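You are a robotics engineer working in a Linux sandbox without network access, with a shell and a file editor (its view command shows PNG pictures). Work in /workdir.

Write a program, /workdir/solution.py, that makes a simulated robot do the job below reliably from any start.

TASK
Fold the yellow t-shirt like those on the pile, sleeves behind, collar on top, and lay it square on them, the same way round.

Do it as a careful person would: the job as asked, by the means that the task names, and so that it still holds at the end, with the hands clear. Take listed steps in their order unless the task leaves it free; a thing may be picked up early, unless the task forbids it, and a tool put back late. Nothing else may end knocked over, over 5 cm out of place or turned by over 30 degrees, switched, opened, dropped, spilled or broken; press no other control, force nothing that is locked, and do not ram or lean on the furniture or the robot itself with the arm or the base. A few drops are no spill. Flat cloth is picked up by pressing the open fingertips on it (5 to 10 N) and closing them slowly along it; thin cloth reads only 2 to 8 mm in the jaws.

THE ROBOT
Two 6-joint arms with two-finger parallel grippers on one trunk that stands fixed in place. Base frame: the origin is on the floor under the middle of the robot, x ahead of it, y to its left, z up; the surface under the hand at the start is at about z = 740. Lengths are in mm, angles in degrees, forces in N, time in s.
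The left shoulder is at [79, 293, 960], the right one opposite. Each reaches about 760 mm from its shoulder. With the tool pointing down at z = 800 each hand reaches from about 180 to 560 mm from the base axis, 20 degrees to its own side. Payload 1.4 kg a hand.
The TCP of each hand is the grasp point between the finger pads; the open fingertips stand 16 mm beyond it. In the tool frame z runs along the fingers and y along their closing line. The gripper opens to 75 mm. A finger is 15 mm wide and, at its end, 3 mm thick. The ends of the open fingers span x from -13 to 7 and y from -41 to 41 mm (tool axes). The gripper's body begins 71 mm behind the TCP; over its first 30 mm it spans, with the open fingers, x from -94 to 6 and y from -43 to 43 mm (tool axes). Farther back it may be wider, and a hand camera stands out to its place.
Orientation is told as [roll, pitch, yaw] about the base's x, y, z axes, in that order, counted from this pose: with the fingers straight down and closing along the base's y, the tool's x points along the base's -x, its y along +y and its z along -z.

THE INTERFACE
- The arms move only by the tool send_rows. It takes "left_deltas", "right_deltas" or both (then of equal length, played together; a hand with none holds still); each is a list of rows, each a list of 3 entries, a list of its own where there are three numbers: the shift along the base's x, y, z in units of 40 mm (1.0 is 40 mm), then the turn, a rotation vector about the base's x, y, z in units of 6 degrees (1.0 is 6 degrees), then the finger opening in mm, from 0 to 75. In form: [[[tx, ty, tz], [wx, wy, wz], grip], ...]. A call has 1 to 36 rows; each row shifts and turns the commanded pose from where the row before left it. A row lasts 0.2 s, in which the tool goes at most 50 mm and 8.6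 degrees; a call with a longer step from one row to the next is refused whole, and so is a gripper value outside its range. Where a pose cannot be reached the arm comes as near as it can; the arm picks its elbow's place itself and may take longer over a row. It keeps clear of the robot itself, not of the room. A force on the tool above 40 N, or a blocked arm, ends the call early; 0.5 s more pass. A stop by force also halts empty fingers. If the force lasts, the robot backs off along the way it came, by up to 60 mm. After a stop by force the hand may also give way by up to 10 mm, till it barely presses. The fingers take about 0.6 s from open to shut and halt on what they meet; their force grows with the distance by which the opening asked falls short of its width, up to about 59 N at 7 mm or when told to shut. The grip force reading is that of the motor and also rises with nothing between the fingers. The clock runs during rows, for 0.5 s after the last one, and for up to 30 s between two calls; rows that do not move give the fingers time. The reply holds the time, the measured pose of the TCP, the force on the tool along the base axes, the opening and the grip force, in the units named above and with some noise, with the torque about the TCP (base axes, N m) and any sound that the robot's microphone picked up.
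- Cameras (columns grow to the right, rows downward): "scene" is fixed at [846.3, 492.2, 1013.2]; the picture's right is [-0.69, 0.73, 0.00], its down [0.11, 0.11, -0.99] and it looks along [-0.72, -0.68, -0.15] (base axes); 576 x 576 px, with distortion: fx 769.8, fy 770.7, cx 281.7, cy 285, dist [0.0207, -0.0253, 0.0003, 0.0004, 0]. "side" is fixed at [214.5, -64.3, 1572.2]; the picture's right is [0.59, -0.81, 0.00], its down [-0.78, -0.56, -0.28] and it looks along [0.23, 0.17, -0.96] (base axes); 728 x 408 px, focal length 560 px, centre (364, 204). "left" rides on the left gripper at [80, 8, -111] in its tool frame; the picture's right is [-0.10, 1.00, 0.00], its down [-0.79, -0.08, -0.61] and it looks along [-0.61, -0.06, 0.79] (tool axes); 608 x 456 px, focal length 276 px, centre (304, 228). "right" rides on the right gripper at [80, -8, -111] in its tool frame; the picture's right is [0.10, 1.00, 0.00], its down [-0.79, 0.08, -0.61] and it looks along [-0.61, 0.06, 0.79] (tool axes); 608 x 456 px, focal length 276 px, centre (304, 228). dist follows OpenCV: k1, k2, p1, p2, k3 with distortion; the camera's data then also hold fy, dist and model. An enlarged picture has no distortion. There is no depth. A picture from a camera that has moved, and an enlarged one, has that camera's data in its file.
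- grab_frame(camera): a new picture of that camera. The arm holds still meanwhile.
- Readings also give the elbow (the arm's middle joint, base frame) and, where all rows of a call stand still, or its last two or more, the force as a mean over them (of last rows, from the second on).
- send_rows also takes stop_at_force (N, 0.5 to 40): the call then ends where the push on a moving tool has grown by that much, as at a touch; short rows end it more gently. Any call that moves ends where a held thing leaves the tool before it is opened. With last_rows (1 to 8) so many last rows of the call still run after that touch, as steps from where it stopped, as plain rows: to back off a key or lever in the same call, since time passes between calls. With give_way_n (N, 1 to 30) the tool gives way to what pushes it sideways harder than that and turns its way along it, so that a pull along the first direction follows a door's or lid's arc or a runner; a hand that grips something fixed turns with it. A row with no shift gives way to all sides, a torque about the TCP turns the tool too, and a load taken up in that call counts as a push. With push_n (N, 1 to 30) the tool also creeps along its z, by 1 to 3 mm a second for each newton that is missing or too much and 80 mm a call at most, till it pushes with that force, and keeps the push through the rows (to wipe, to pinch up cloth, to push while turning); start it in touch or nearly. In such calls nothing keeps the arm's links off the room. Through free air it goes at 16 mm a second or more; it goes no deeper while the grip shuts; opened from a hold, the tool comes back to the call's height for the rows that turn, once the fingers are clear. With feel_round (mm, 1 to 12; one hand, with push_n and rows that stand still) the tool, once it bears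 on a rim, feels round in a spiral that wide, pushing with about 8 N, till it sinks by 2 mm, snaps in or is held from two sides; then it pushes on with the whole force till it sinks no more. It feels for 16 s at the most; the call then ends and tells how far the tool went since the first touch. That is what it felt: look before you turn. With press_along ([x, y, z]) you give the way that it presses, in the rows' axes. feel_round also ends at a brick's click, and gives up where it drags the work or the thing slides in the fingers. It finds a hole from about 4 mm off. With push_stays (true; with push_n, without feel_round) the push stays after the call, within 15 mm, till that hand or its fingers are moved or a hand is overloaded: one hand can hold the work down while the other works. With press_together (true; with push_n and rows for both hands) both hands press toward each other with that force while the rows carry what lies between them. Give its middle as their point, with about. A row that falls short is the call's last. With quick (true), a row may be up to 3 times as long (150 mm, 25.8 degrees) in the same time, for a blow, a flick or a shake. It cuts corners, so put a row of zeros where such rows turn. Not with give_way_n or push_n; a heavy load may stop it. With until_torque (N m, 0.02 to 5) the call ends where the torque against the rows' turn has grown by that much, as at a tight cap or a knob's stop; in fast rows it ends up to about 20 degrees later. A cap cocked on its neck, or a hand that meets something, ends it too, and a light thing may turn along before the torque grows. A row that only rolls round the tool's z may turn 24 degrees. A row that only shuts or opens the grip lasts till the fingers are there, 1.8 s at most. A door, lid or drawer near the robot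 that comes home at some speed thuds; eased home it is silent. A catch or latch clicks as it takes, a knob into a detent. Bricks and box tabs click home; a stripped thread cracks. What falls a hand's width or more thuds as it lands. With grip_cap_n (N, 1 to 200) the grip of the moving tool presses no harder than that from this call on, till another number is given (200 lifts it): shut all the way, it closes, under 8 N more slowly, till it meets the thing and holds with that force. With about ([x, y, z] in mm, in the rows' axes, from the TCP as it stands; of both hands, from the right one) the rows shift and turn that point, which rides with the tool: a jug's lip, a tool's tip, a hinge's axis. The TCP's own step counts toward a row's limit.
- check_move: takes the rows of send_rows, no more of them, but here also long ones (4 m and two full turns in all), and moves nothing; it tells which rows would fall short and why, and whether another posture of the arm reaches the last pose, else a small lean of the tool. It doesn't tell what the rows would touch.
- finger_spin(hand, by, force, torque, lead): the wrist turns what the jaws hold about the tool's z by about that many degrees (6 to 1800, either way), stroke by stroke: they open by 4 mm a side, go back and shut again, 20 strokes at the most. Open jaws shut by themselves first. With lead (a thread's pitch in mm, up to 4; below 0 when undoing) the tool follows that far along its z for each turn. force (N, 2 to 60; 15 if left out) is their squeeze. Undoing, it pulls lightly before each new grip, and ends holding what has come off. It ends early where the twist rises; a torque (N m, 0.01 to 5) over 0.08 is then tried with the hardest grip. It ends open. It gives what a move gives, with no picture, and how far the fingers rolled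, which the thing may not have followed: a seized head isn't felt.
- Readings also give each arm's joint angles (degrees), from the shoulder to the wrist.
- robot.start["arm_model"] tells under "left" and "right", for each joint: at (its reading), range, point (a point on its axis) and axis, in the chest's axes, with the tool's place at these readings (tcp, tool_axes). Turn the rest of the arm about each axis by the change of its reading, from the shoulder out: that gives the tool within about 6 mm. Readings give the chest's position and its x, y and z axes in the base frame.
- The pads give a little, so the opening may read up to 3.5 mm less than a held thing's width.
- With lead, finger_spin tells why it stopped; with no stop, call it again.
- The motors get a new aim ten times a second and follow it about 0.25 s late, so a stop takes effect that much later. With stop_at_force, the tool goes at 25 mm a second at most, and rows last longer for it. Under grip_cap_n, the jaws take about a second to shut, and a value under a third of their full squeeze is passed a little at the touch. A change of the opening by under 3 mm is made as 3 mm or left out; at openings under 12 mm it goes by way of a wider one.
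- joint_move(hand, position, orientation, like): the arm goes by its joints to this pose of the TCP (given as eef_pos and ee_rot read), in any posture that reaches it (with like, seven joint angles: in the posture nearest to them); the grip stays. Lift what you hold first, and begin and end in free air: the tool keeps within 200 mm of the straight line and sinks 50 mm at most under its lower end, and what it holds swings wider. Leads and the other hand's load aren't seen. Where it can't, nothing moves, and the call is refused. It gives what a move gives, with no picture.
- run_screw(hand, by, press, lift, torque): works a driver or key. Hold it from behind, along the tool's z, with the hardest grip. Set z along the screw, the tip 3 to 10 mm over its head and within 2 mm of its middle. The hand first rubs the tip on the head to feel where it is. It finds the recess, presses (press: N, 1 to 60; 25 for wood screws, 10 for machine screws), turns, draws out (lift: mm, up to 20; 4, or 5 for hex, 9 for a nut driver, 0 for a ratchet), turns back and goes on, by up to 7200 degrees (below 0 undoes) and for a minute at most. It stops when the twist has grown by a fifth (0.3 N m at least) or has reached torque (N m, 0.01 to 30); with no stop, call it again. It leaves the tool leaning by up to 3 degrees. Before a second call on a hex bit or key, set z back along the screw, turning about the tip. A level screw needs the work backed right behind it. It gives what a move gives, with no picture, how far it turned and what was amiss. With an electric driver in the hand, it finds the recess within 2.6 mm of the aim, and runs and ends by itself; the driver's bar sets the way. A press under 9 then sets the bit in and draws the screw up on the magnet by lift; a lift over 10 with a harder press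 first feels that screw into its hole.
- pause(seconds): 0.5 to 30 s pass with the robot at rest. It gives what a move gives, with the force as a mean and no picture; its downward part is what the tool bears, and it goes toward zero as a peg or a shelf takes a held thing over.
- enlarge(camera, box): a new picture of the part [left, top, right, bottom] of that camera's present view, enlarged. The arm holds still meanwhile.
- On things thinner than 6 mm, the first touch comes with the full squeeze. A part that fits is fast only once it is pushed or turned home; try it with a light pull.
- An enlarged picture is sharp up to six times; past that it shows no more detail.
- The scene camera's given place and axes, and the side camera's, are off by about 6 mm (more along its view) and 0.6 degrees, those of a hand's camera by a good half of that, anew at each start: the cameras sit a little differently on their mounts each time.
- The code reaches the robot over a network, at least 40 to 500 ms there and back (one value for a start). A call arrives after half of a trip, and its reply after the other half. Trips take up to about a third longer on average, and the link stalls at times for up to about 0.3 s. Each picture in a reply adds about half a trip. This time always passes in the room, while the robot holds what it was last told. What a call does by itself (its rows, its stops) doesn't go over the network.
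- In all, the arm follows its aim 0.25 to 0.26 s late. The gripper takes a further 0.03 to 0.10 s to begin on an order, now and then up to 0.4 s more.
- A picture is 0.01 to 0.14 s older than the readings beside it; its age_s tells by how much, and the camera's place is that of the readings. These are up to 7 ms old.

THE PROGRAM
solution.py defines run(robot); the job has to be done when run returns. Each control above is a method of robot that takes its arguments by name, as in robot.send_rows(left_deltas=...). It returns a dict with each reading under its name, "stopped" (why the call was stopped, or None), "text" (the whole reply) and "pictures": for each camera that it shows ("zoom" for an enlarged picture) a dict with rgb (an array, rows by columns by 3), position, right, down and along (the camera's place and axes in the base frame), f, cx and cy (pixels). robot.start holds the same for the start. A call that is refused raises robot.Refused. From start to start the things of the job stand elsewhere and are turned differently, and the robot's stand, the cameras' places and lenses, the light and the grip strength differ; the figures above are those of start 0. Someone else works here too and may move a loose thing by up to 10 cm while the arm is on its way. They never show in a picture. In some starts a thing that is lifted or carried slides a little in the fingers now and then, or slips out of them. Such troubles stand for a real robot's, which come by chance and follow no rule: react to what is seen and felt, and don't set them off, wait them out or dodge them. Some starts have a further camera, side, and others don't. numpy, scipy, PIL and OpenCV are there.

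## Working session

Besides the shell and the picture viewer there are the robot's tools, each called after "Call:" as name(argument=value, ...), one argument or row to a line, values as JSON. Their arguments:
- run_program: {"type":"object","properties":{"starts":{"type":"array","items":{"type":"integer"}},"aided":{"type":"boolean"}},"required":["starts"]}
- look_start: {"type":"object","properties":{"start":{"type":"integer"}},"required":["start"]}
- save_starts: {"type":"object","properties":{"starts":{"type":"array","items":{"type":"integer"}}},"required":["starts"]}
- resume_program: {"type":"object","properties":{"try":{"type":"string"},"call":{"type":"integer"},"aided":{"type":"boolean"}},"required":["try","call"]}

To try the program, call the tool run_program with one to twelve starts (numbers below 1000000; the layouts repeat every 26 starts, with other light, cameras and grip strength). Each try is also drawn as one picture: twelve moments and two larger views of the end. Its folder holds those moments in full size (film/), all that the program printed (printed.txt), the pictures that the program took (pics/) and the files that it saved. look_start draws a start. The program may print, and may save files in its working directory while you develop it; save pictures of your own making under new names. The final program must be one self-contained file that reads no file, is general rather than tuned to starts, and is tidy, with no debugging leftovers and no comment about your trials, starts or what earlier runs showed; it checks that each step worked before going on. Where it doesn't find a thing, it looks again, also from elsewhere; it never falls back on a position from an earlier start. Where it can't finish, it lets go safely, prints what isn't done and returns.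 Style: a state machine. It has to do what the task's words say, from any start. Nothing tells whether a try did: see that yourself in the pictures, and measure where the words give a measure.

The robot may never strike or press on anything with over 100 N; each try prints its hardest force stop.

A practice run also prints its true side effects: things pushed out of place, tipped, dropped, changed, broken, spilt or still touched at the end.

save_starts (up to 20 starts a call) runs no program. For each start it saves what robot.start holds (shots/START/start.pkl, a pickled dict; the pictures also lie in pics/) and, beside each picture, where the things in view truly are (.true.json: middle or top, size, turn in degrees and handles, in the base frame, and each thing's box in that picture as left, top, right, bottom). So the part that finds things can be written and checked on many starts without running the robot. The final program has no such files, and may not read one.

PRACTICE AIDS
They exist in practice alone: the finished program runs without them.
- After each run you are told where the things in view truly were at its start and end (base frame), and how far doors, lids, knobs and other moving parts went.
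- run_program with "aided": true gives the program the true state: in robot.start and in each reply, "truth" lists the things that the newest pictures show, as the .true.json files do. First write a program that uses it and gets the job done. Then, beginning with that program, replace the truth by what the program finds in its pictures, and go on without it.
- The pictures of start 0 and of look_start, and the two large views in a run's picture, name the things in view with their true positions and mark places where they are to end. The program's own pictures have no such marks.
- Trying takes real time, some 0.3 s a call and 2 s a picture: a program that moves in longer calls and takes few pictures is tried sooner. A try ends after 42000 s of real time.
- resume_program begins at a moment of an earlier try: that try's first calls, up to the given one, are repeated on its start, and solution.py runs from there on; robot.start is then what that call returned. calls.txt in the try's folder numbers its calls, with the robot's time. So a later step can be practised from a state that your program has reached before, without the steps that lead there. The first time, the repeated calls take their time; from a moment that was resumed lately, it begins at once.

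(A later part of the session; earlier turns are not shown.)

```bash
cd /workdir; ls -la . src dev; wc -l src/* dev/*.py; cat dev/build.sh; cat src/a_motion.py
```

```text
.:
total 100
drwxr-xr-x  9 agent agent  4096 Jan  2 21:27 .
drwxr-xr-x 22 root  root   4096 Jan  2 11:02 ..
drwxr-xr-x  2 agent agent  4096 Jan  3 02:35 __pycache__
drwxr-xr-x  4 agent agent  4096 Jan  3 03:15 dev
drwxr-xr-x  2 agent agent  4096 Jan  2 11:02 pics
drwxr-xr-x 78 agent agent  4096 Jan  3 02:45 runs
drwxr-xr-x 36 agent agent  4096 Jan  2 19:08 shots
-rw-r--r--  1 agent agent 65187 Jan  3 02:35 solution.py
drwxr-xr-x  2 agent agent  4096 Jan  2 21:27 src
drwxr-xr-x  3 agent agent  4096 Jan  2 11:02 start0

dev:
total 5024
drwxr-xr-x 4 agent agent    4096 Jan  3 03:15 .
drwxr-xr-x 9 agent agent    4096 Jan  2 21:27 ..
drwxr-xr-x 2 agent agent    4096 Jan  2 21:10 __pycache__
-rwxr-xr-x 1 agent agent     161 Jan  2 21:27 build.sh
-rw-r--r-- 1 agent agent    3365 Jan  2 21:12 camfit.py
-rw-r--r-- 1 agent agent    2629 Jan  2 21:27 dbg.py
-rw-r--r-- 1 agent agent    3283 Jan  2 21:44 dry.py
-rw-r--r-- 1 agent agent    4478 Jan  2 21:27 e1.py
-rw-r--r-- 1 agent agent    1028 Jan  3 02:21 e10.py
-rw-r--r-- 1 agent agent    1040 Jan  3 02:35 e11.py
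-rw-r--r-- 1 agent agent    1617 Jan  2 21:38 e2.py
-rw-r--r-- 1 agent agent    6682 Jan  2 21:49 e3.py
-rw-r--r-- 1 agent agent    1782 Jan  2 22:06 e4.py
-rw-r--r-- 1 agent agent    9541 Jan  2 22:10 e5.py
-rw-r--r-- 1 agent agent   13241 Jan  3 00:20 e6.py
-rw-r--r-- 1 agent agent     452 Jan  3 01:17 e7.py
-rw-r--r-- 1 agent agent     449 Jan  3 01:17 e8.py
-rw-r--r-- 1 agent agent     517 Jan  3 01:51 e9.py
-rw-r--r-- 1 agent agent     664 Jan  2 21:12 fric.py
-rw-r--r-- 1 agent agent 2514117 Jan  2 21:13 gf.pkl
-rw-r--r-- 1 agent agent    4273 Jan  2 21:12 globfit.py
-rw-r--r-- 1 agent agent    2335 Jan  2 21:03 kin.py
-rw-r--r-- 1 agent agent     904 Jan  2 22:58 lib.py
-rw-r--r-- 1 agent agent  661613 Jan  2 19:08 m_right.jpg
-rw-r--r-- 1 agent agent  829492 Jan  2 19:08 m_scene.jpg
-rw-r--r-- 1 agent agent  700431 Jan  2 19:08 m_side.jpg
-rw-r--r-- 1 agent agent     791 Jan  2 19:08 mont.py
-rw-r--r-- 1 agent agent     791 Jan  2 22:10 piles.pkl
-rw-r--r-- 1 agent agent    2790 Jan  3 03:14 relief.py
-rw-r--r-- 1 agent agent     423 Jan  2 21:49 show.py
drwxr-xr-x 2 agent agent    4096 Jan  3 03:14 src_old
-rw-r--r-- 1 agent agent    1133 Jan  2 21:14 stiff.py
-rw-r--r-- 1 agent agent     880 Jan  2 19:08 survey.py
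-rw-r--r-- 1 agent agent     465 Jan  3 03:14 t3.py
-rw-r--r-- 1 agent agent     993 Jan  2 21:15 t_cal.py
-rw-r--r-- 1 agent agent     416 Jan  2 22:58 t_mask.py
-rw-r--r-- 1 agent agent     965 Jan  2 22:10 t_pile.py
-rw-r--r-- 1 agent agent    1280 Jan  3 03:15 t_pile2.py
-rw-r--r-- 1 agent agent     760 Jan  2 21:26 t_reach.py
-rw-r--r-- 1 agent agent    2116 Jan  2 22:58 t_stereo.py
-rw-r--r-- 1 agent agent    1178 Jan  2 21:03 tpl.py
-rw-r--r-- 1 agent agent    1069 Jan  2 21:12 tplfit.py
-rw-r--r-- 1 agent agent  122520 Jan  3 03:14 v.jpg
-rw-r--r-- 1 agent agent   83856 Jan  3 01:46 v2.jpg
-rw-r--r-- 1 agent agent   10175 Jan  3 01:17 x_parts.py
-rw-r--r-- 1 agent agent   14825 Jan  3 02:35 x_resume.py
-rw-r--r-- 1 agent agent    3296 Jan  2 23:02 x_slide.py

src:
total 52
drwxr-xr-x 2 agent agent  4096 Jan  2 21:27 .
drwxr-xr-x 9 agent agent  4096 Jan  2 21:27 ..
-rw-r--r-- 1 agent agent 17384 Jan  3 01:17 a_motion.py
-rw-r--r-- 1 agent agent 17808 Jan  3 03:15 b_vision.py
-rw-r--r-- 1 agent agent  2993 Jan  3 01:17 c_skills.py
   380 src/a_motion.py
   325 src/b_vision.py
    67 src/c_skills.py
    60 dev/camfit.py
    46 dev/dbg.py
    47 dev/dry.py
    82 dev/e1.py
    15 dev/e10.py
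    17 dev/e11.py
    35 dev/e2.py
   111 dev/e3.py
    37 dev/e4.py
   151 dev/e5.py
   201 dev/e6.py
    11 dev/e7.py
    10 dev/e8.py
    10 dev/e9.py
    14 dev/fric.py
    69 dev/globfit.py
    50 dev/kin.py
    16 dev/lib.py
    18 dev/mont.py
    55 dev/relief.py
    10 dev/show.py
    21 dev/stiff.py
    14 dev/survey.py
     9 dev/t3.py
    17 dev/t_cal.py
     9 dev/t_mask.py
    19 dev/t_pile.py
    15 dev/t_pile2.py
    19 dev/t_reach.py
    35 dev/t_stereo.py
    20 dev/tpl.py
    17 dev/tplfit.py
   160 dev/x_parts.py
   216 dev/x_resume.py
    54 dev/x_slide.py
  2462 total
#!/bin/bash
# usage: build.sh exp_file  -> /workdir/solution.py
cd /workdir; cat src/[a-y]_*.py dev/dbg.py "$@" > solution.py; python3 -m py_compile solution.py
"""Fold a t-shirt that lies face down and lay it square on the pile beside it."""
import cv2
import numpy as np
from scipy.optimize import least_squares
from scipy.spatial.transform import Rotation

TABLE = 740.0                                   # height of the work surface
UP = np.array([0.0, 0.0, 1.0])
TOOL_DOWN = np.diag([-1.0, 1.0, -1.0])
TIP = np.array([-3.0, 0.0, 16.0])               # between the fingertips, tool axes
JOINTS = [0, 1, 3, 4, 5, 6]                     # the readings that are real joints
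STICTION = np.array([0.35, 1.1, 1.0, 1.1, 0.4, 0.7])     # degrees a joint trails its aim
SOFTNESS = np.array([0.72, 0.72, 0.72, 5.7, 5.7, 5.7])   # degrees per N m


class Trouble(Exception):
    """A step could not be carried out as planned."""


# ---------------------------------------------------------------- geometry

def turn(axis, degrees):
    """Rotation matrix about a unit axis."""
    x, y, z = axis
    c, s = np.cos(np.radians(degrees)), np.sin(np.radians(degrees))
    k = 1 - c
    return np.array([[c + x * x * k, x * y * k - z * s, x * z * k + y * s],
                     [y * x * k + z * s, c + y * y * k, y * z * k - x * s],
                     [z * x * k - y * s, z * y * k + x * s, c + z * z * k]])


def rotvec(matrix):
    return Rotation.from_matrix(matrix).as_rotvec(degrees=True)


def from_rotvec(vector):
    angle = np.linalg.norm(vector)
    return turn(vector / angle, angle) if angle > 1e-9 else np.eye(3)


def attitude(roll=0.0, pitch=0.0, yaw=0.0):
    """Tool axes for the robot's own roll, pitch and yaw."""
    return turn(UP, yaw) @ turn((0, 1, 0), pitch) @ turn((1, 0, 0), roll) @ TOOL_DOWN


def heading(degrees):
    return np.array([np.cos(np.radians(degrees)), np.sin(np.radians(degrees)), 0.0])


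def bearing(vector):
    return float(np.degrees(np.arctan2(vector[1], vector[0])))


def wrap(degrees):
    return (degrees + 180.0) % 360.0 - 180.0


def ease(count):
    """Fractions of a motion that starts and ends softly, without the leading zero."""
    t = np.arange(1, count + 1) / count
    return 0.4 * t + 0.6 * (3 - 2 * t) * t * t


class Frame:
    """A place on the table: u runs along the heading, v to its left."""

    def __init__(self, x, y, angle):
        self.origin = np.array([x, y, 0.0])
        self.angle = float(angle)
        self.u, self.v = heading(angle), heading(angle + 90)

    def point(self, u, v, z=TABLE):
        return self.origin + np.multiply.outer(u, self.u) + np.multiply.outer(v, self.v) + z * UP

    def local(self, points):
        offset = np.asarray(points)[..., :2] - self.origin[:2]
        return np.stack([offset @ self.u[:2], offset @ self.v[:2]], -1)


class Pose:
    """Fingertip place, tool axes, finger opening and downward press of one hand."""

    def __init__(self, tip, axes, grip, press=0.0):
        self.tip, self.axes, self.grip, self.press = np.array(tip, float), axes, grip, press

    def but(self, shift=0.0, **changes):
        fields = dict(tip=self.tip + shift, axes=self.axes, grip=self.grip, press=self.press)
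        return Pose(**{**fields, **changes})

    def toward(self, other, t):
        axes = from_rotvec(t * rotvec(other.axes @ self.axes.T)) @ self.axes
        return Pose(self.tip + t * (other.tip - self.tip), axes,
                    self.grip + t * (other.grip - self.grip),
                    self.press + t * (other.press - self.press))


# ---------------------------------------------------------------- the arms

class Arm:
    """Kinematics, calibration and command state of one arm."""

    def __init__(self, name, start):
        model, chest = start["arm_model"][name], np.array(start["chest position"])
        self.name, self.side = name, 1 if name == "left" else -1
        self.zero = np.array(model["at"])[JOINTS]
        self.limits = np.array(model["range"])[JOINTS]
        self.points = np.array(model["point"])[JOINTS] + chest
        axes = np.array(model["axis"])[JOINTS]
        self.axes = axes / np.linalg.norm(axes, axis=1)[:, None]
        self.tcp = np.array(model["tcp"]) + chest
        self.tool = Rotation.from_matrix(np.array(model["tool_axes"]).T).as_matrix()
        self.errors = np.zeros(15)      # joint zeros, camera turn and shift, base shift
        self.read(start)
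        self.aim = self.q.copy()        # the joint angles that the robot is commanded to
        self.trim = np.zeros(6)
        self.goal = self.pose()
        self.in_step = True

    def read(self, reply):
        self.q = np.array(reply[self.name + "_joint angles"])[JOINTS]
        self.gap = reply[self.name + "_finger_gap"]
        self.force = np.array(reply[self.name + "_ft_force"])

    def chain(self, q):
        """TCP, tool axes, and every joint's point and axis at these joint angles."""
        rot, shift, points, axes = np.eye(3), np.zeros(3), [], []
        for point, axis, angle in zip(self.points, self.axes, q - self.zero):
            points.append(rot @ point + shift)
            axes.append(rot @ axis)
            step = turn(axis, angle)
            shift = shift + rot @ (point - step @ point)
            rot = rot @ step
        return rot @ self.tcp + shift, rot @ self.tool, np.array(points), np.array(axes)

    def true_chain(self, q, errors=None):
        errors = self.errors if errors is None else errors
        tcp, tool, points, axes = self.chain(q + errors[:6])
        return tcp + errors[12:], tool, points + errors[12:], axes

    def pose(self, q=None):
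        tcp, tool, _, _ = self.true_chain(self.q if q is None else q)
        return Pose(tcp + tool @ TIP, tool, self.gap)

    def solve(self, pose, seed=None, margin=3.5):
        """Joint readings that put the hand at the pose, or None."""
        q = np.array(self.q if seed is None else seed)
        target = pose.tip - pose.axes @ TIP
        low, high = self.limits[:, 0] + margin, self.limits[:, 1] - margin
        low[2] = 20 + margin                    # the elbow is never stretched straight
        for _ in range(40):
            tcp, tool, points, axes = self.true_chain(q)
            miss = np.r_[target - tcp, 200 * np.radians(rotvec(pose.axes @ tool.T))]
            if np.linalg.norm(miss) < 0.3:
                return q
            jacobian = np.c_[np.cross(axes, tcp - points), 200 * axes].T
            step = np.degrees(jacobian.T @ np.linalg.solve(jacobian @ jacobian.T + 100 * np.eye(6), miss))
            moved = np.clip(q + step * min(1.0, 25 / np.abs(step).max()), low, high)
            if np.abs(moved - q).max() < 0.01:
                break
            q = moved
        return None

    def leans(self, tips, yaws, least=0.0):
        """For a path of tips, tool axes that lean about the closing line no more than reach demands."""
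        pitches, q = [least], self.zero
        for tip, yaw in zip(tips, np.broadcast_to(yaws, len(tips))):
            tip = tip + 15 * heading(bearing(tip - self.points[0]))       # reach to spare
            for pitch in np.arange(max(least, pitches[-1] - 4), 62, 2):
                found = self.solve(Pose(tip, attitude(0, -pitch, yaw), 0), q, margin=5)
                if found is not None:
                    break
            else:
                raise Trouble(f"the {self.name} hand does not reach {np.round(tip)}")
            q = found
            pitches.append(pitch)
        steps = np.abs(np.subtract.outer(np.arange(len(tips)), np.arange(len(tips))))
        pitches = (np.array(pitches[1:]) - 3.0 * steps).max(1)
        return [attitude(0, -pitch, yaw) for pitch, yaw in zip(pitches, np.broadcast_to(yaws, len(tips)))]

    def within_reach(self, path):
        """The path with the tool tipped away from the shoulder, or toward it, as far as reach demands."""
        def tipped(pose, degrees):
            return pose.but(axes=turn(heading(bearing(pose.tip - self.points[0]) + 90), -degrees) @ pose.axes)
        needs, q = [], self.q
        for pose in path:
            last = needs[-1] if needs else 0
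            for degrees in sorted(range(-40, 70, 2), key=lambda d: abs(d - np.sign(last) * max(abs(last) - 4, 0))):
                found = self.solve(tipped(pose, degrees), q, margin=5)
                if found is not None:
                    break
            else:
                raise Trouble(f"the {self.name} hand does not reach {np.round(pose.tip)}")
            q = found
            needs.append(degrees)
        slope = 2.5 * np.abs(np.subtract.outer(np.arange(len(path)), np.arange(len(path))))
        needs = np.maximum(needs - slope, 0).max(1) + np.minimum(needs + slope, 0).min(1)
        return [tipped(pose, degrees) for pose, degrees in zip(path, needs)]

    def aims(self, poses):
        """Joint commands for the poses, with a lead for friction and for the press."""
        q, commands = self.q, []
        drag = np.clip((self.aim - self.q) / STICTION, -1, 1)
        for pose in poses:
            ahead = self.solve(pose, q, margin=1)
            if ahead is None:
                raise Trouble(f"the {self.name} hand does not reach {np.round(pose.tip)}")
            drag = np.clip(drag + (ahead - q) / 0.25, -1, 1)
            q = ahead
            _, _, points, axes = self.true_chain(q)
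            torque = np.cross(axes, pose.tip - points) @ (-pose.press * UP) / 1000
            command = q + STICTION * drag + SOFTNESS * torque + self.trim
            commands.append(np.clip(command, self.limits[:, 0] + 1.5, self.limits[:, 1] - 1.5))
        return commands

    def rows(self, commands, grips):
        """Rows for send_rows, and for each the share that it uses of the longest step allowed."""
        tcp, tool, _, _ = self.chain(self.aim)
        rows, shares = [], []
        for command, grip in zip(commands, grips):
            next_tcp, next_tool, _, _ = self.chain(command)
            shift, spin = next_tcp - tcp, rotvec(next_tool @ tool.T)
            rows.append([(shift / 40).tolist(), (spin / 6).tolist(), float(np.clip(grip, 0, 75))])
            shares.append(max(np.linalg.norm(shift) / 48, np.linalg.norm(spin) / 8.3))
            tcp, tool = next_tcp, next_tool
        return rows, shares


class Rig:
    """Moves both arms along poses given in true coordinates."""

    def __init__(self, robot):
        self.robot = robot
        self.left, self.right = Arm("left", robot.start), Arm("right", robot.start)
        self.arms = (self.left, self.right)

    def other(self, arm):
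        return self.right if arm is self.left else self.left

    def take(self, reply):
        for arm in self.arms:
            arm.read(reply)

    def plan(self, paths):
        """Rows for paths played together; a step that is too long is split."""
        count = max(len(path) for path in paths.values())
        paths = {arm: path + [path[-1]] * (count - len(path)) for arm, path in paths.items()}
        aims = {arm: arm.aims(path) for arm, path in paths.items()}
        shares = [arm.rows(aims[arm], [0] * count)[1] for arm in paths]
        parts = np.ceil(np.max(shares, 0) * 1.02 + 1e-6).astype(int)
        plans = {}
        for arm, path in paths.items():
            commands, grips = [], []
            for before, after, pose, n in zip([arm.aim] + aims[arm], aims[arm], path, parts):
                commands += [before + (after - before) * k / n for k in range(1, n + 1)]
                grips += [pose.grip] * n
            plans[arm] = commands, arm.rows(commands, grips)[0]
        return plans

    def follow(self, paths, **options):
        """Play one list of poses per arm. Raises Trouble where the robot stops or falls short."""
        plans = self.plan(paths)
        count = len(next(iter(plans.values()))[0])
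        for first in range(0, count, 36):
            last = min(first + 36, count)
            deltas = {arm.name + "_deltas": rows[first:last] for arm, (_, rows) in plans.items()}
            reply = self.robot.send_rows(**deltas, **options)
            self.take(reply)
            short = [f"{key}: {reply[key]}" for key in reply if "out of reach" in key]
            if reply["stopped"] or short:
                for arm in paths:
                    arm.aim, arm.trim, arm.in_step = arm.q.copy(), np.zeros(6), False
                    arm.goal = arm.pose().but(grip=paths[arm][0].grip)
                raise Trouble(str(reply["stopped"] or short[0]))
            for arm, (commands, _) in plans.items():
                arm.aim = commands[last - 1]
        for arm, path in paths.items():
            arm.goal = path[-1]

    def carry(self, paths):
        """Follow paths on which the tools may tip as reach demands."""
        self.follow({arm: arm.within_reach(path) for arm, path in paths.items()})

    def allows(self, paths):
        """Whether the arms can follow the paths, clear of the robot and of each other."""
        stride = -(-max(len(path) for path in paths.values()) // 35)
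        thinned = {arm: path[stride - 1::stride] + path[-1:] for arm, path in paths.items()}
        try:
            deltas = {arm.name + "_deltas": arm.rows(arm.aims(path), [pose.grip for pose in path])[0]
                      for arm, path in thinned.items()}
        except Trouble:
            return False
        return "every row is in reach" in self.robot.check_move(**deltas)["text"]

    @staticmethod
    def line(legs, speed=30.0, spin=6.0):
        """Straight paths of equal length, for {arm: (from, to)}; speeds are per row."""
        count = 1
        for start, end in legs.values():
            count = max(count, np.linalg.norm(end.tip - start.tip) / speed,
                        np.linalg.norm(rotvec(end.axes @ start.axes.T)) / spin)
        return {arm: [start.toward(end, t).but(grip=end.grip) for t in ease(int(np.ceil(count)))]
                for arm, (start, end) in legs.items()}

    def route(self, *stations, speed=30.0, spin=6.0):
        """Paths through stations, each a dict of poses by arm."""
        at = {arm: arm.goal for station in stations for arm in station}
        paths = {arm: [] for arm in at}
        for station in stations:
            legs = {arm: (at[arm], station.get(arm, at[arm])) for arm in at}
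            for arm, part in self.line(legs, speed, spin).items():
                paths[arm] += part
            at.update(station)
        return paths

    def go(self, *stations, speed=30.0, spin=6.0):
        self.follow(self.route(*stations, speed=speed, spin=spin))

    def sweep(self, station):
        """Paths to a station through free air, straight in the joints."""
        legs, count = {}, 1
        for arm, pose in station.items():
            start, end = arm.solve(arm.goal, margin=0), arm.solve(pose, arm.zero)
            if end is None:
                raise Trouble(f"the {arm.name} hand does not reach {np.round(pose.tip)}")
            legs[arm] = arm.q if start is None else start, end
            count = max(count, np.linalg.norm(pose.tip - arm.goal.tip) / 36,
                        np.linalg.norm(rotvec(pose.axes @ arm.goal.axes.T)) / 6.3)
        paths = {}
        for arm, (start, end) in legs.items():
            floor = min(arm.goal.tip[2], station[arm].tip[2])
            poses = [arm.pose(start + t * (end - start)) for t in ease(int(count) + 1)]
            paths[arm] = [pose.but(max(floor - pose.tip[2], 0) * UP, grip=station[arm].grip) for pose in poses]
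        return paths

    def tries(self, station):
        """Sweep to the station if the way is clear; tells whether it was."""
        paths = self.sweep(station)
        clear = self.allows(paths)
        if clear:
            self.follow(paths)
        return clear

    def travel(self, station):
        """Bring empty hands to a station: together, or one by one with the other out of the way."""
        if self.tries(station):
            return
        for arm in self.arms:
            if not self.tries({arm: self.rest(arm)}):
                self.go({arm: arm.goal.but(40 * UP)})
                self.tries({arm: self.rest(arm)})
        for arm, pose in station.items():
            if not self.tries({arm: pose}):
                raise Trouble(f"the {arm.name} hand finds no clear way to {np.round(pose.tip)}")

    @staticmethod
    def rest(arm):
        return Pose((340, arm.side * 250, 945), attitude(), 0)

    def resume(self, arm):
        """Bring an arm whose commanded pose is no longer known to rest, by its joints."""
        pose = self.rest(arm)
        q = arm.solve(pose, arm.zero)
        tcp, tool, _, _ = arm.chain(q)
        angles = Rotation.from_matrix(tool @ TOOL_DOWN.T).as_euler("xyz", degrees=True)
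        self.take(self.robot.joint_move(hand=arm.name, position=tcp.tolist(), orientation=angles.tolist(),
                                        like=np.insert(q, 2, 0).tolist()))
        arm.aim, arm.goal, arm.in_step = q, pose, True

    def settle(self, arms, tolerance=2.0, tries=2):
        """Take out what friction has left between the hands and their goals."""
        for attempt in range(tries):
            off = [arm for arm in arms if np.linalg.norm(arm.pose().tip - arm.goal.tip) > tolerance]
            if not off:
                break
            for arm in off:
                if attempt:
                    arm.trim = np.clip(arm.trim + 0.8 * (arm.solve(arm.goal) - arm.q), -1.5, 1.5)
            self.follow({arm: [arm.goal] * 2 for arm in off})
        for arm in arms:
            arm.trim = np.zeros(6)
```

```bash
cd /workdir; cat src/b_vision.py
```

```text
# ---------------------------------------------------------------- seeing

CLOTH = TABLE + 3                               # height of the flat shirt's outline
# Half of a t-shirt's outline as (along from the hem, across from the middle): hem corner,
# armpit, lower and upper end of the sleeve, shoulder, collar. It is fitted to what is seen.
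PATTERN = np.array([(0, 166.5), (262, 167), (246.5, 204.5), (341, 264), (405.5, 152), (441, 62)])
# The top edge from the middle outward, as (across, along from the collar's tips).
COLLAR_LINE = np.array([(0, -16), (25, -14), (42, -9), (55, 0), (62, -9), (152, -44.5)])
HAND_MASK = np.array([(304, 178), (326, 188), (345, 235), (404, 290), (412, 322), (492, 332), (500, 456),
                      (108, 456), (116, 332), (196, 322), (204, 290), (263, 235), (282, 188)])
ERROR_SPREAD = np.array([1.5, 1.5, 1.5, 3, 3, 3] + [0.4] * 3 + [3] * 3 + [6] * 3)


def yellowness(rgb):
    image = cv2.GaussianBlur(rgb, (0, 0), 0.8).astype(np.float32)
    return (np.minimum(image[..., 0], 1.25 * image[..., 1]) - image[..., 2]) / (image.max(2) + 25)


def sample(image, pixels, outside=0.0):
    pixels = np.asarray(pixels, np.float32) - 0.5
    return cv2.remap(image, pixels[..., 0], pixels[..., 1], cv2.INTER_LINEAR, borderValue=outside)


class View:
    """A picture from a hand's camera, with its place corrected by the arm's calibration."""

    def __init__(self, rig, arm, picture):
        self.arm, self.q, self.rgb = arm, arm.q.copy(), picture["rgb"]
        self.focal, self.centre = picture["f"], np.array([picture["cx"], picture["cy"]])
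        tcp, tool, _, _ = arm.chain(self.q)
        self.mount_place = tool.T @ (np.array(picture["position"]) - tcp)
        self.mount_axes = tool.T @ np.array([picture["right"], picture["down"], picture["along"]]).T
        self.yellow = yellowness(self.rgb)
        self.locate()
        self.clear = self.unhidden(rig.other(arm))

    def placed(self, errors):
        tcp, tool, _, _ = self.arm.true_chain(self.q, errors)
        return tcp + tool @ (self.mount_place + errors[9:12]), tool @ from_rotvec(errors[6:9]) @ self.mount_axes

    def locate(self):
        self.place, self.axes = self.placed(self.arm.errors)

    def project(self, points, placed=None):
        place, axes = placed or (self.place, self.axes)
        local = (points - place) @ axes
        return self.centre + self.focal * local[..., :2] / np.maximum(local[..., 2:], 1.0)

    def rays(self, pixels):
        flat = (np.asarray(pixels, float) - self.centre) / self.focal
        return np.concatenate([flat, np.ones_like(flat[..., :1])], -1) @ self.axes.T

    def ground(self, pixels, z):
        rays = self.rays(pixels)
        return self.place + rays * (z - self.place[2]) / np.minimum(rays[..., 2:], -1e-3)

    def unhidden(self, other):
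        """1 where neither the camera's own shut hand nor the other arm is in the way."""
        clear = np.ones(self.yellow.shape, np.uint8)
        cv2.fillPoly(clear, [HAND_MASK], 0)
        tcp, tool, joints, _ = other.true_chain(other.q)
        body = tcp + tool @ (-44, 0, -85)
        limbs = [(tcp + tool @ TIP, body, 14, 66), (body, joints[4], 66, 50), (joints[4], joints[3], 50, 50),
                 (body, tcp + tool @ (85, 0, -111), 22, 28), (joints[3], joints[2], 48, 52)]
        rays = self.rays(np.stack(np.meshgrid(np.arange(2, clear.shape[1], 4), np.arange(2, clear.shape[0], 4)), -1))
        rays /= np.linalg.norm(rays, axis=-1, keepdims=True)
        free = np.ones(rays.shape[:2], bool)
        for start, end, first, last in limbs:
            for t in np.linspace(0, 1, 9):
                offset = start + t * (end - start) - self.place
                free &= offset @ offset - np.maximum(rays @ offset, 0) ** 2 > (first + t * (last - first)) ** 2
        return clear * cv2.resize(free.astype(np.float32), clear.shape[::-1], interpolation=cv2.INTER_NEAREST)

    def edges(self, points, normals, reach):
        """Where the cloth ends near the points, along their outward normals.

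        Gives the indices of the points with a clear edge, the edges' pixels and their normals."""
        pixels = self.project(points)
        along = self.project(points + np.cross(UP, normals)) - pixels
        along /= np.linalg.norm(along, axis=1)[:, None] + 1e-9
        across = np.c_[-along[:, 1], along[:, 0]]
        scale = ((self.project(points + normals) - pixels) * across).sum(1)
        across *= np.sign(scale)[:, None]
        width = np.clip(np.abs(scale) * reach, 2, 60)
        steps = np.arange(-int(width.max()) - 3, int(width.max()) + 3.1, 0.5)
        lines = pixels[:, None] + across[:, None] * steps[None, :, None]
        yellow, clear = sample(self.yellow, lines), sample(self.clear, lines)
        drop = (yellow[:, :-12] - yellow[:, 12:]) * (np.minimum(clear[:, :-12], clear[:, 12:]) > 0.99)
        drop *= np.abs(steps[6:-6]) <= width[:, None]
        best = drop.argmax(1)
        found = np.flatnonzero((drop.max(1) > 0.22) & ((points - self.place) @ self.axes[:, 2] > 30))
        offsets = []
        for i in found:
            ramp = yellow[i, best[i]:best[i] + 13]
            middle = (ramp[0] + ramp[-1]) / 2
            k = np.argmax(ramp < middle)
            offsets.append(steps[best[i] + k - 1] + 0.5 * (ramp[k - 1] - middle) / (ramp[k - 1] - ramp[k]))
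        return found, pixels[found] + across[found] * np.array(offsets)[:, None], across[found]


class Plan:
    """The views merged into one picture of a level plane, seen from above."""
    CELL, X0, Y0, SHAPE = 2.5, 80.0, -820.0, (340, 580)

    def __init__(self, views, z=CLOTH):
        rows, columns = np.indices(self.SHAPE)
        self.points = np.stack([self.X0 + rows * self.CELL, self.Y0 + columns * self.CELL, np.full(self.SHAPE, z)], -1)
        total, cloth = np.zeros(self.SHAPE), np.zeros(self.SHAPE)
        for view in views:
            pixels, offset = view.project(self.points), self.points - view.place
            weight = sample(view.clear, pixels) * (offset @ view.axes[:, 2] > 30)
            weight = weight * (offset[..., 2] ** 2 / (offset ** 2).sum(-1)) ** 2
            total += weight
            cloth += weight * np.clip((sample(view.yellow, pixels) - 0.2) / 0.2, 0, 1)
        self.seen = total > 0.01
        self.cloth = cloth / np.maximum(total, 1e-6) * self.seen


def outline(pattern):
    """The closed outline of a shirt, in its own (u, v)."""
    return np.r_[pattern, pattern[::-1] * (1, -1)]


def outline_samples(pattern):
    """Points along the shirt's straight edges and their outward normals, in (u, v)."""
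    def edges(corners):
        return list(zip(corners, np.roll(corners, -1, 0)))
    points, normals = [], []
    for (a, b), (nominal_a, nominal_b) in zip(edges(outline(pattern)), edges(outline(PATTERN))):
        length = np.linalg.norm(nominal_b - nominal_a)
        if min(nominal_a[0], nominal_b[0]) < PATTERN[-1, 0]:
            t = np.arange(7, length - 6, 7) / length
            points.append(a + t[:, None] * (b - a))
            normals.append(np.tile((b - a)[::-1] * (-1, 1) / np.linalg.norm(b - a), (len(t), 1)))
    return np.concatenate(points), np.concatenate(normals)


def match_pattern(plan):
    """The frame in which a flat shirt best covers the cloth seen, and how well (1 is exact)."""
    signed = cv2.resize(((2 * plan.cloth - 1) * plan.seen).astype(np.float32), None, fx=0.5, fy=0.5,
                        interpolation=cv2.INTER_AREA)
    cell, half, best = 2 * plan.CELL, 80, (-np.inf, None)
    for angle in range(-180, 180, 4):
        corners = Frame(0, 0, angle).point(*(outline(PATTERN) - (220, 0)).T)
        body = np.zeros((2 * half + 1, 2 * half + 1), np.uint8)
        cv2.fillPoly(body, [np.round(corners[:, 1::-1] / cell + half).astype(np.int32)], 1)
        kernel = 2.0 * body - cv2.dilate(body, np.ones((13, 13), np.uint8))
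        score = cv2.filter2D(signed, -1, kernel.astype(np.float32), borderType=cv2.BORDER_CONSTANT)
        row, column = np.unravel_index(score.argmax(), score.shape)
        if score[row, column] / np.abs(kernel).sum() > best[0]:
            middle = np.array([plan.X0 + row * cell, plan.Y0 + column * cell]) - 220 * heading(angle)[:2]
            best = score[row, column] / np.abs(kernel).sum(), Frame(*middle, angle)
    return best[1], best[0]


def fit_shirt(views, frame, pattern, calibrate):
    """Fit the flat shirt's frame to the views; with calibrate, also its pattern and the arms' errors.

    Gives the frame, the pattern and the share of the outline that was found where it should be."""
    arms = list(dict.fromkeys(view.arm for view in views)) if calibrate else []
    state = np.r_[frame.origin[:2], frame.angle, np.zeros(11 * calibrate), *[arm.errors for arm in arms]]
    spread = np.r_[np.full(11 * calibrate, 1.5), np.tile(ERROR_SPREAD, len(arms))]

    def unpack(state):
        shape = PATTERN + np.r_[0, state[3:14]].reshape(-1, 2) if calibrate else pattern
        errors = {arm: state[14 + 15 * k:29 + 15 * k] for k, arm in enumerate(arms)}
        return Frame(*state[:3]), shape, errors

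    def misses(state, matches):
        frame, shape, errors = unpack(state)
        points = frame.point(*outline_samples(shape)[0].T, CLOTH)
        parts = [((view.project(points[found], view.placed(errors[view.arm]) if calibrate else None) - pixels)
                  * across).sum(1) for view, (found, pixels, across) in zip(views, matches)]
        return np.concatenate(parts)

    for reach in (50, 35, 20, 10, 6) if calibrate else (25, 12, 6):
        frame, shape, _ = unpack(state)
        points, normals = outline_samples(shape)
        matches = [view.edges(frame.point(*points.T, CLOTH), frame.point(*normals.T, 0) - frame.origin, reach)
                   for view in views]
        if sum(len(found) for found, _, _ in matches) < 20:
            return frame, shape, 0.0
        for _ in range(2):
            miss = misses(state, matches)
            jacobian = np.array([(misses(state + 0.01 * unit, matches) - miss) / 0.01 for unit in np.eye(len(state))]).T
            weight = 0.25 / (1 + (miss / (0.25 * reach)) ** 2)
            prior = np.r_[0.01, 0.01, 0.25, spread ** -2.0]
            state = state - np.linalg.solve(jacobian.T @ (jacobian * weight[:, None]) + np.diag(prior),
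                                            jacobian.T @ (weight * miss) + prior * np.r_[0, 0, 0, state[3:]])
        for arm, errors in unpack(state)[2].items():
            arm.errors = errors
        for view in views:
            view.locate()
    frame, shape, _ = unpack(state)
    agreeing = np.concatenate([found for found, _, _ in matches])[np.abs(misses(state, matches)) < 3]
    return frame, shape, len(set(agreeing.tolist())) / len(points)


class Patch:
    """The footprint of a piece of cloth in a frame: what no view shows to be bare."""
    CELL = 2.0

    def __init__(self, views, frame, inside, z=CLOTH, span=((-100, 540), (-320, 320))):
        self.frame = frame
        self.us, self.vs = (np.arange(low, high + 1, self.CELL) for low, high in span)
        points = frame.point(*np.meshgrid(self.us, self.vs, indexing="ij"), z)
        cloth, bare = np.zeros((2,) + points.shape[:2], bool)
        for view in views:
            pixels = view.project(points)
            seen = (sample(view.clear, pixels) > 0.99) & ((points - view.place) @ view.axes[:, 2] > 30)
            yellow = sample(view.yellow, pixels) > 0.3
            cloth |= seen & yellow
            bare |= seen & ~yellow
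        self.bare = bare
        solid = cv2.morphologyEx((cloth & ~bare).astype(np.uint8), cv2.MORPH_OPEN, np.ones((3, 3), np.uint8))
        seed = (inside[1] - self.vs[0]) / self.CELL, (inside[0] - self.us[0]) / self.CELL
        contours = [c for c in cv2.findContours(solid, cv2.RETR_EXTERNAL, cv2.CHAIN_APPROX_NONE)[0]
                    if cv2.contourArea(c) > 1500]
        if not contours:
            raise Trouble("the shirt is not where it should be")
        contour = max(contours, key=lambda c: cv2.pointPolygonTest(c, seed, True))
        self.mask = cv2.drawContours(np.zeros_like(solid), [contour], 0, 1, -1).astype(bool)

    def sides(self, first, last):
        """Rows of u, right edge and left edge, for u from first to last."""
        rows = np.flatnonzero((self.us >= first) & (self.us <= last) & self.mask.any(1))
        mask = self.mask[rows]
        return np.c_[self.us[rows], self.vs[mask.argmax(1)] - 1, self.vs[::-1][mask[:, ::-1].argmax(1)] + 1]

    def ends(self, first, last):
        """Rows of v, near edge and far edge, for v from first to last."""
        columns = np.flatnonzero((self.vs >= first) & (self.vs <= last) & self.mask.any(0))
        mask = self.mask[:, columns]
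        return np.c_[self.vs[columns], self.us[mask.argmax(0)] - 1, self.us[::-1][mask[::-1].argmax(0)] + 1]

    def box(self):
        """The middle of the smallest rectangle round the footprint, and the heading of one of its sides."""
        rows, columns = np.nonzero(self.mask)
        middle, _, angle = cv2.minAreaRect(np.float32(np.c_[self.us[rows], self.vs[columns]]))
        return self.frame.point(*middle), self.frame.angle + angle

    def collar(self):
        """The far end taken as a collar: u of its tips, v of its middle, and how badly that shape fits."""
        near, far = np.median(self.ends(-np.inf, np.inf)[:, 1:], 0)
        middle = np.median(self.sides(far - 90, far - 40)[:, 1:].mean(1))
        best = np.nan, np.nan, np.inf
        for centre in middle + np.arange(-30, 31):
            v, _, end = self.ends(centre - 74, centre + 74).T
            if len(v) > 60:
                tips = end - np.interp(np.abs(v - centre), *COLLAR_LINE.T)
                line = np.polyfit(v - centre, tips, 1)
                misfit = np.abs(tips - np.polyval(line, v - centre)).mean()
                if misfit < best[2]:
                    best = line[1], centre, misfit
        return best


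class Folded:
    """A shirt folded to an oblong. Its frame is at the middle of the near end and heads for the far one."""

    def __init__(self, views, middle, angle, z, half_length=200):
        span = (-half_length, half_length), (-220, 220)
        for _ in range(2):
            patch = Patch(views, Frame(*middle[:2], angle), (0, 0), z, span)
            near, far = np.median(patch.ends(-np.inf, np.inf)[:, 1:], 0)
            if far - near < 110:
                raise Trouble("the shirt does not look folded")
            u, right, left = patch.sides(near + 20, far - 35).T
            slope, offset = np.polyfit(u, (right + left) / 2, 1)
            v, end, _ = patch.ends(offset + slope * near - 60, offset + slope * near + 60).T
            share = 150.0 ** 2 / (150.0 ** 2 + (far - near) ** 2)       # a short oblong also goes by its end
            middle = patch.frame.point((near + far) / 2, offset + slope * (near + far) / 2)
            angle += np.degrees(np.arctan((1 - share) * slope - share * np.polyfit(v, end, 1)[0]))
        self.frame = Frame(*(middle + (np.median(end) - (near + far) / 2) * heading(angle))[:2], angle)
        self.patch = Patch(views, self.frame, (100, 0), z, ((-60, 2 * half_length), span[1]))
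        self.length, self.neck, self.misfit = self.patch.collar()
        self.width = float(np.median(left - right))

    def middle(self):
        return self.frame.point(self.length / 2, 0)


def find_print(views, near):
    """Where the print on a shirt's front is, near a point; None unless two views show all of it."""
    steps = np.arange(-150, 151, 1.5)
    points = Frame(*near[:2], 0).point(*np.meshgrid(steps, steps, indexing="ij"), near[2])
    crossings, places = [], []
    for view in views:
        pixels = view.project(points)
        rgb, clear = sample(view.rgb, pixels).astype(float), sample(view.clear, pixels) > 0.99
        blue = clear & (rgb[..., 2] - rgb[..., 0] > 0.1 * (rgb.max(2) + 25))
        for contour in cv2.findContours(blue.astype(np.uint8), cv2.RETR_EXTERNAL, cv2.CHAIN_APPROX_NONE)[0]:
            disc = cv2.drawContours(np.zeros(blue.shape, np.uint8), [cv2.convexHull(contour)], 0, 1, -1)
            rim = cv2.dilate(disc, np.ones((9, 9), np.uint8)) > disc
            if disc.sum() > 800 and clear[rim].mean() > 0.97 and (sample(view.yellow, pixels)[rim] > 0.3).mean() > 0.3:
                ray = points[disc > 0].mean(0) - view.place
                crossings.append(np.eye(3) - np.outer(ray, ray) / (ray @ ray))
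                places.append(view.place)
    if len(places) < 2:
        return None
    return np.linalg.solve(sum(crossings), sum(crossing @ place for crossing, place in zip(crossings, places)))


def find_pile(views):
    """About where the pile is, from the cloth round its print; None if no view shows it."""
    plan = Plan(views, TABLE + 55)
    radius = np.hypot(*(np.indices((61, 61)) - 30)) * plan.CELL
    ring, disc = (np.float32(part) / part.sum() for part in ((radius > 42) & (radius < 72), radius < 26))
    score = np.minimum(cv2.filter2D(np.float32(plan.cloth), -1, ring),
                       cv2.filter2D(np.float32(plan.seen * (1 - plan.cloth)), -1, disc))
    return plan.points[np.unravel_index(score.argmax(), score.shape)] if score.max() > 0.72 else None


def measure_pile(views, near):
    """The top shirt of the pile near a point and the height of its top."""
    mark = find_print(views, near)
    if mark is None:
        raise Trouble("the top of the pile does not show")
    middle, angle = Patch(views, Frame(*mark[:2], 0), (0, 0), mark[2] - 5, ((-200, 200),) * 2).box()
    turns = [Folded(views, middle, angle + quarter, mark[2] - 5) for quarter in (0, 90, 180, 270)]
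    pile = min(turns, key=lambda folded: folded.misfit + 100 * (folded.width > folded.length))
    pile.frame.angle = wrap(pile.frame.angle)
    return pile, mark[2]
```

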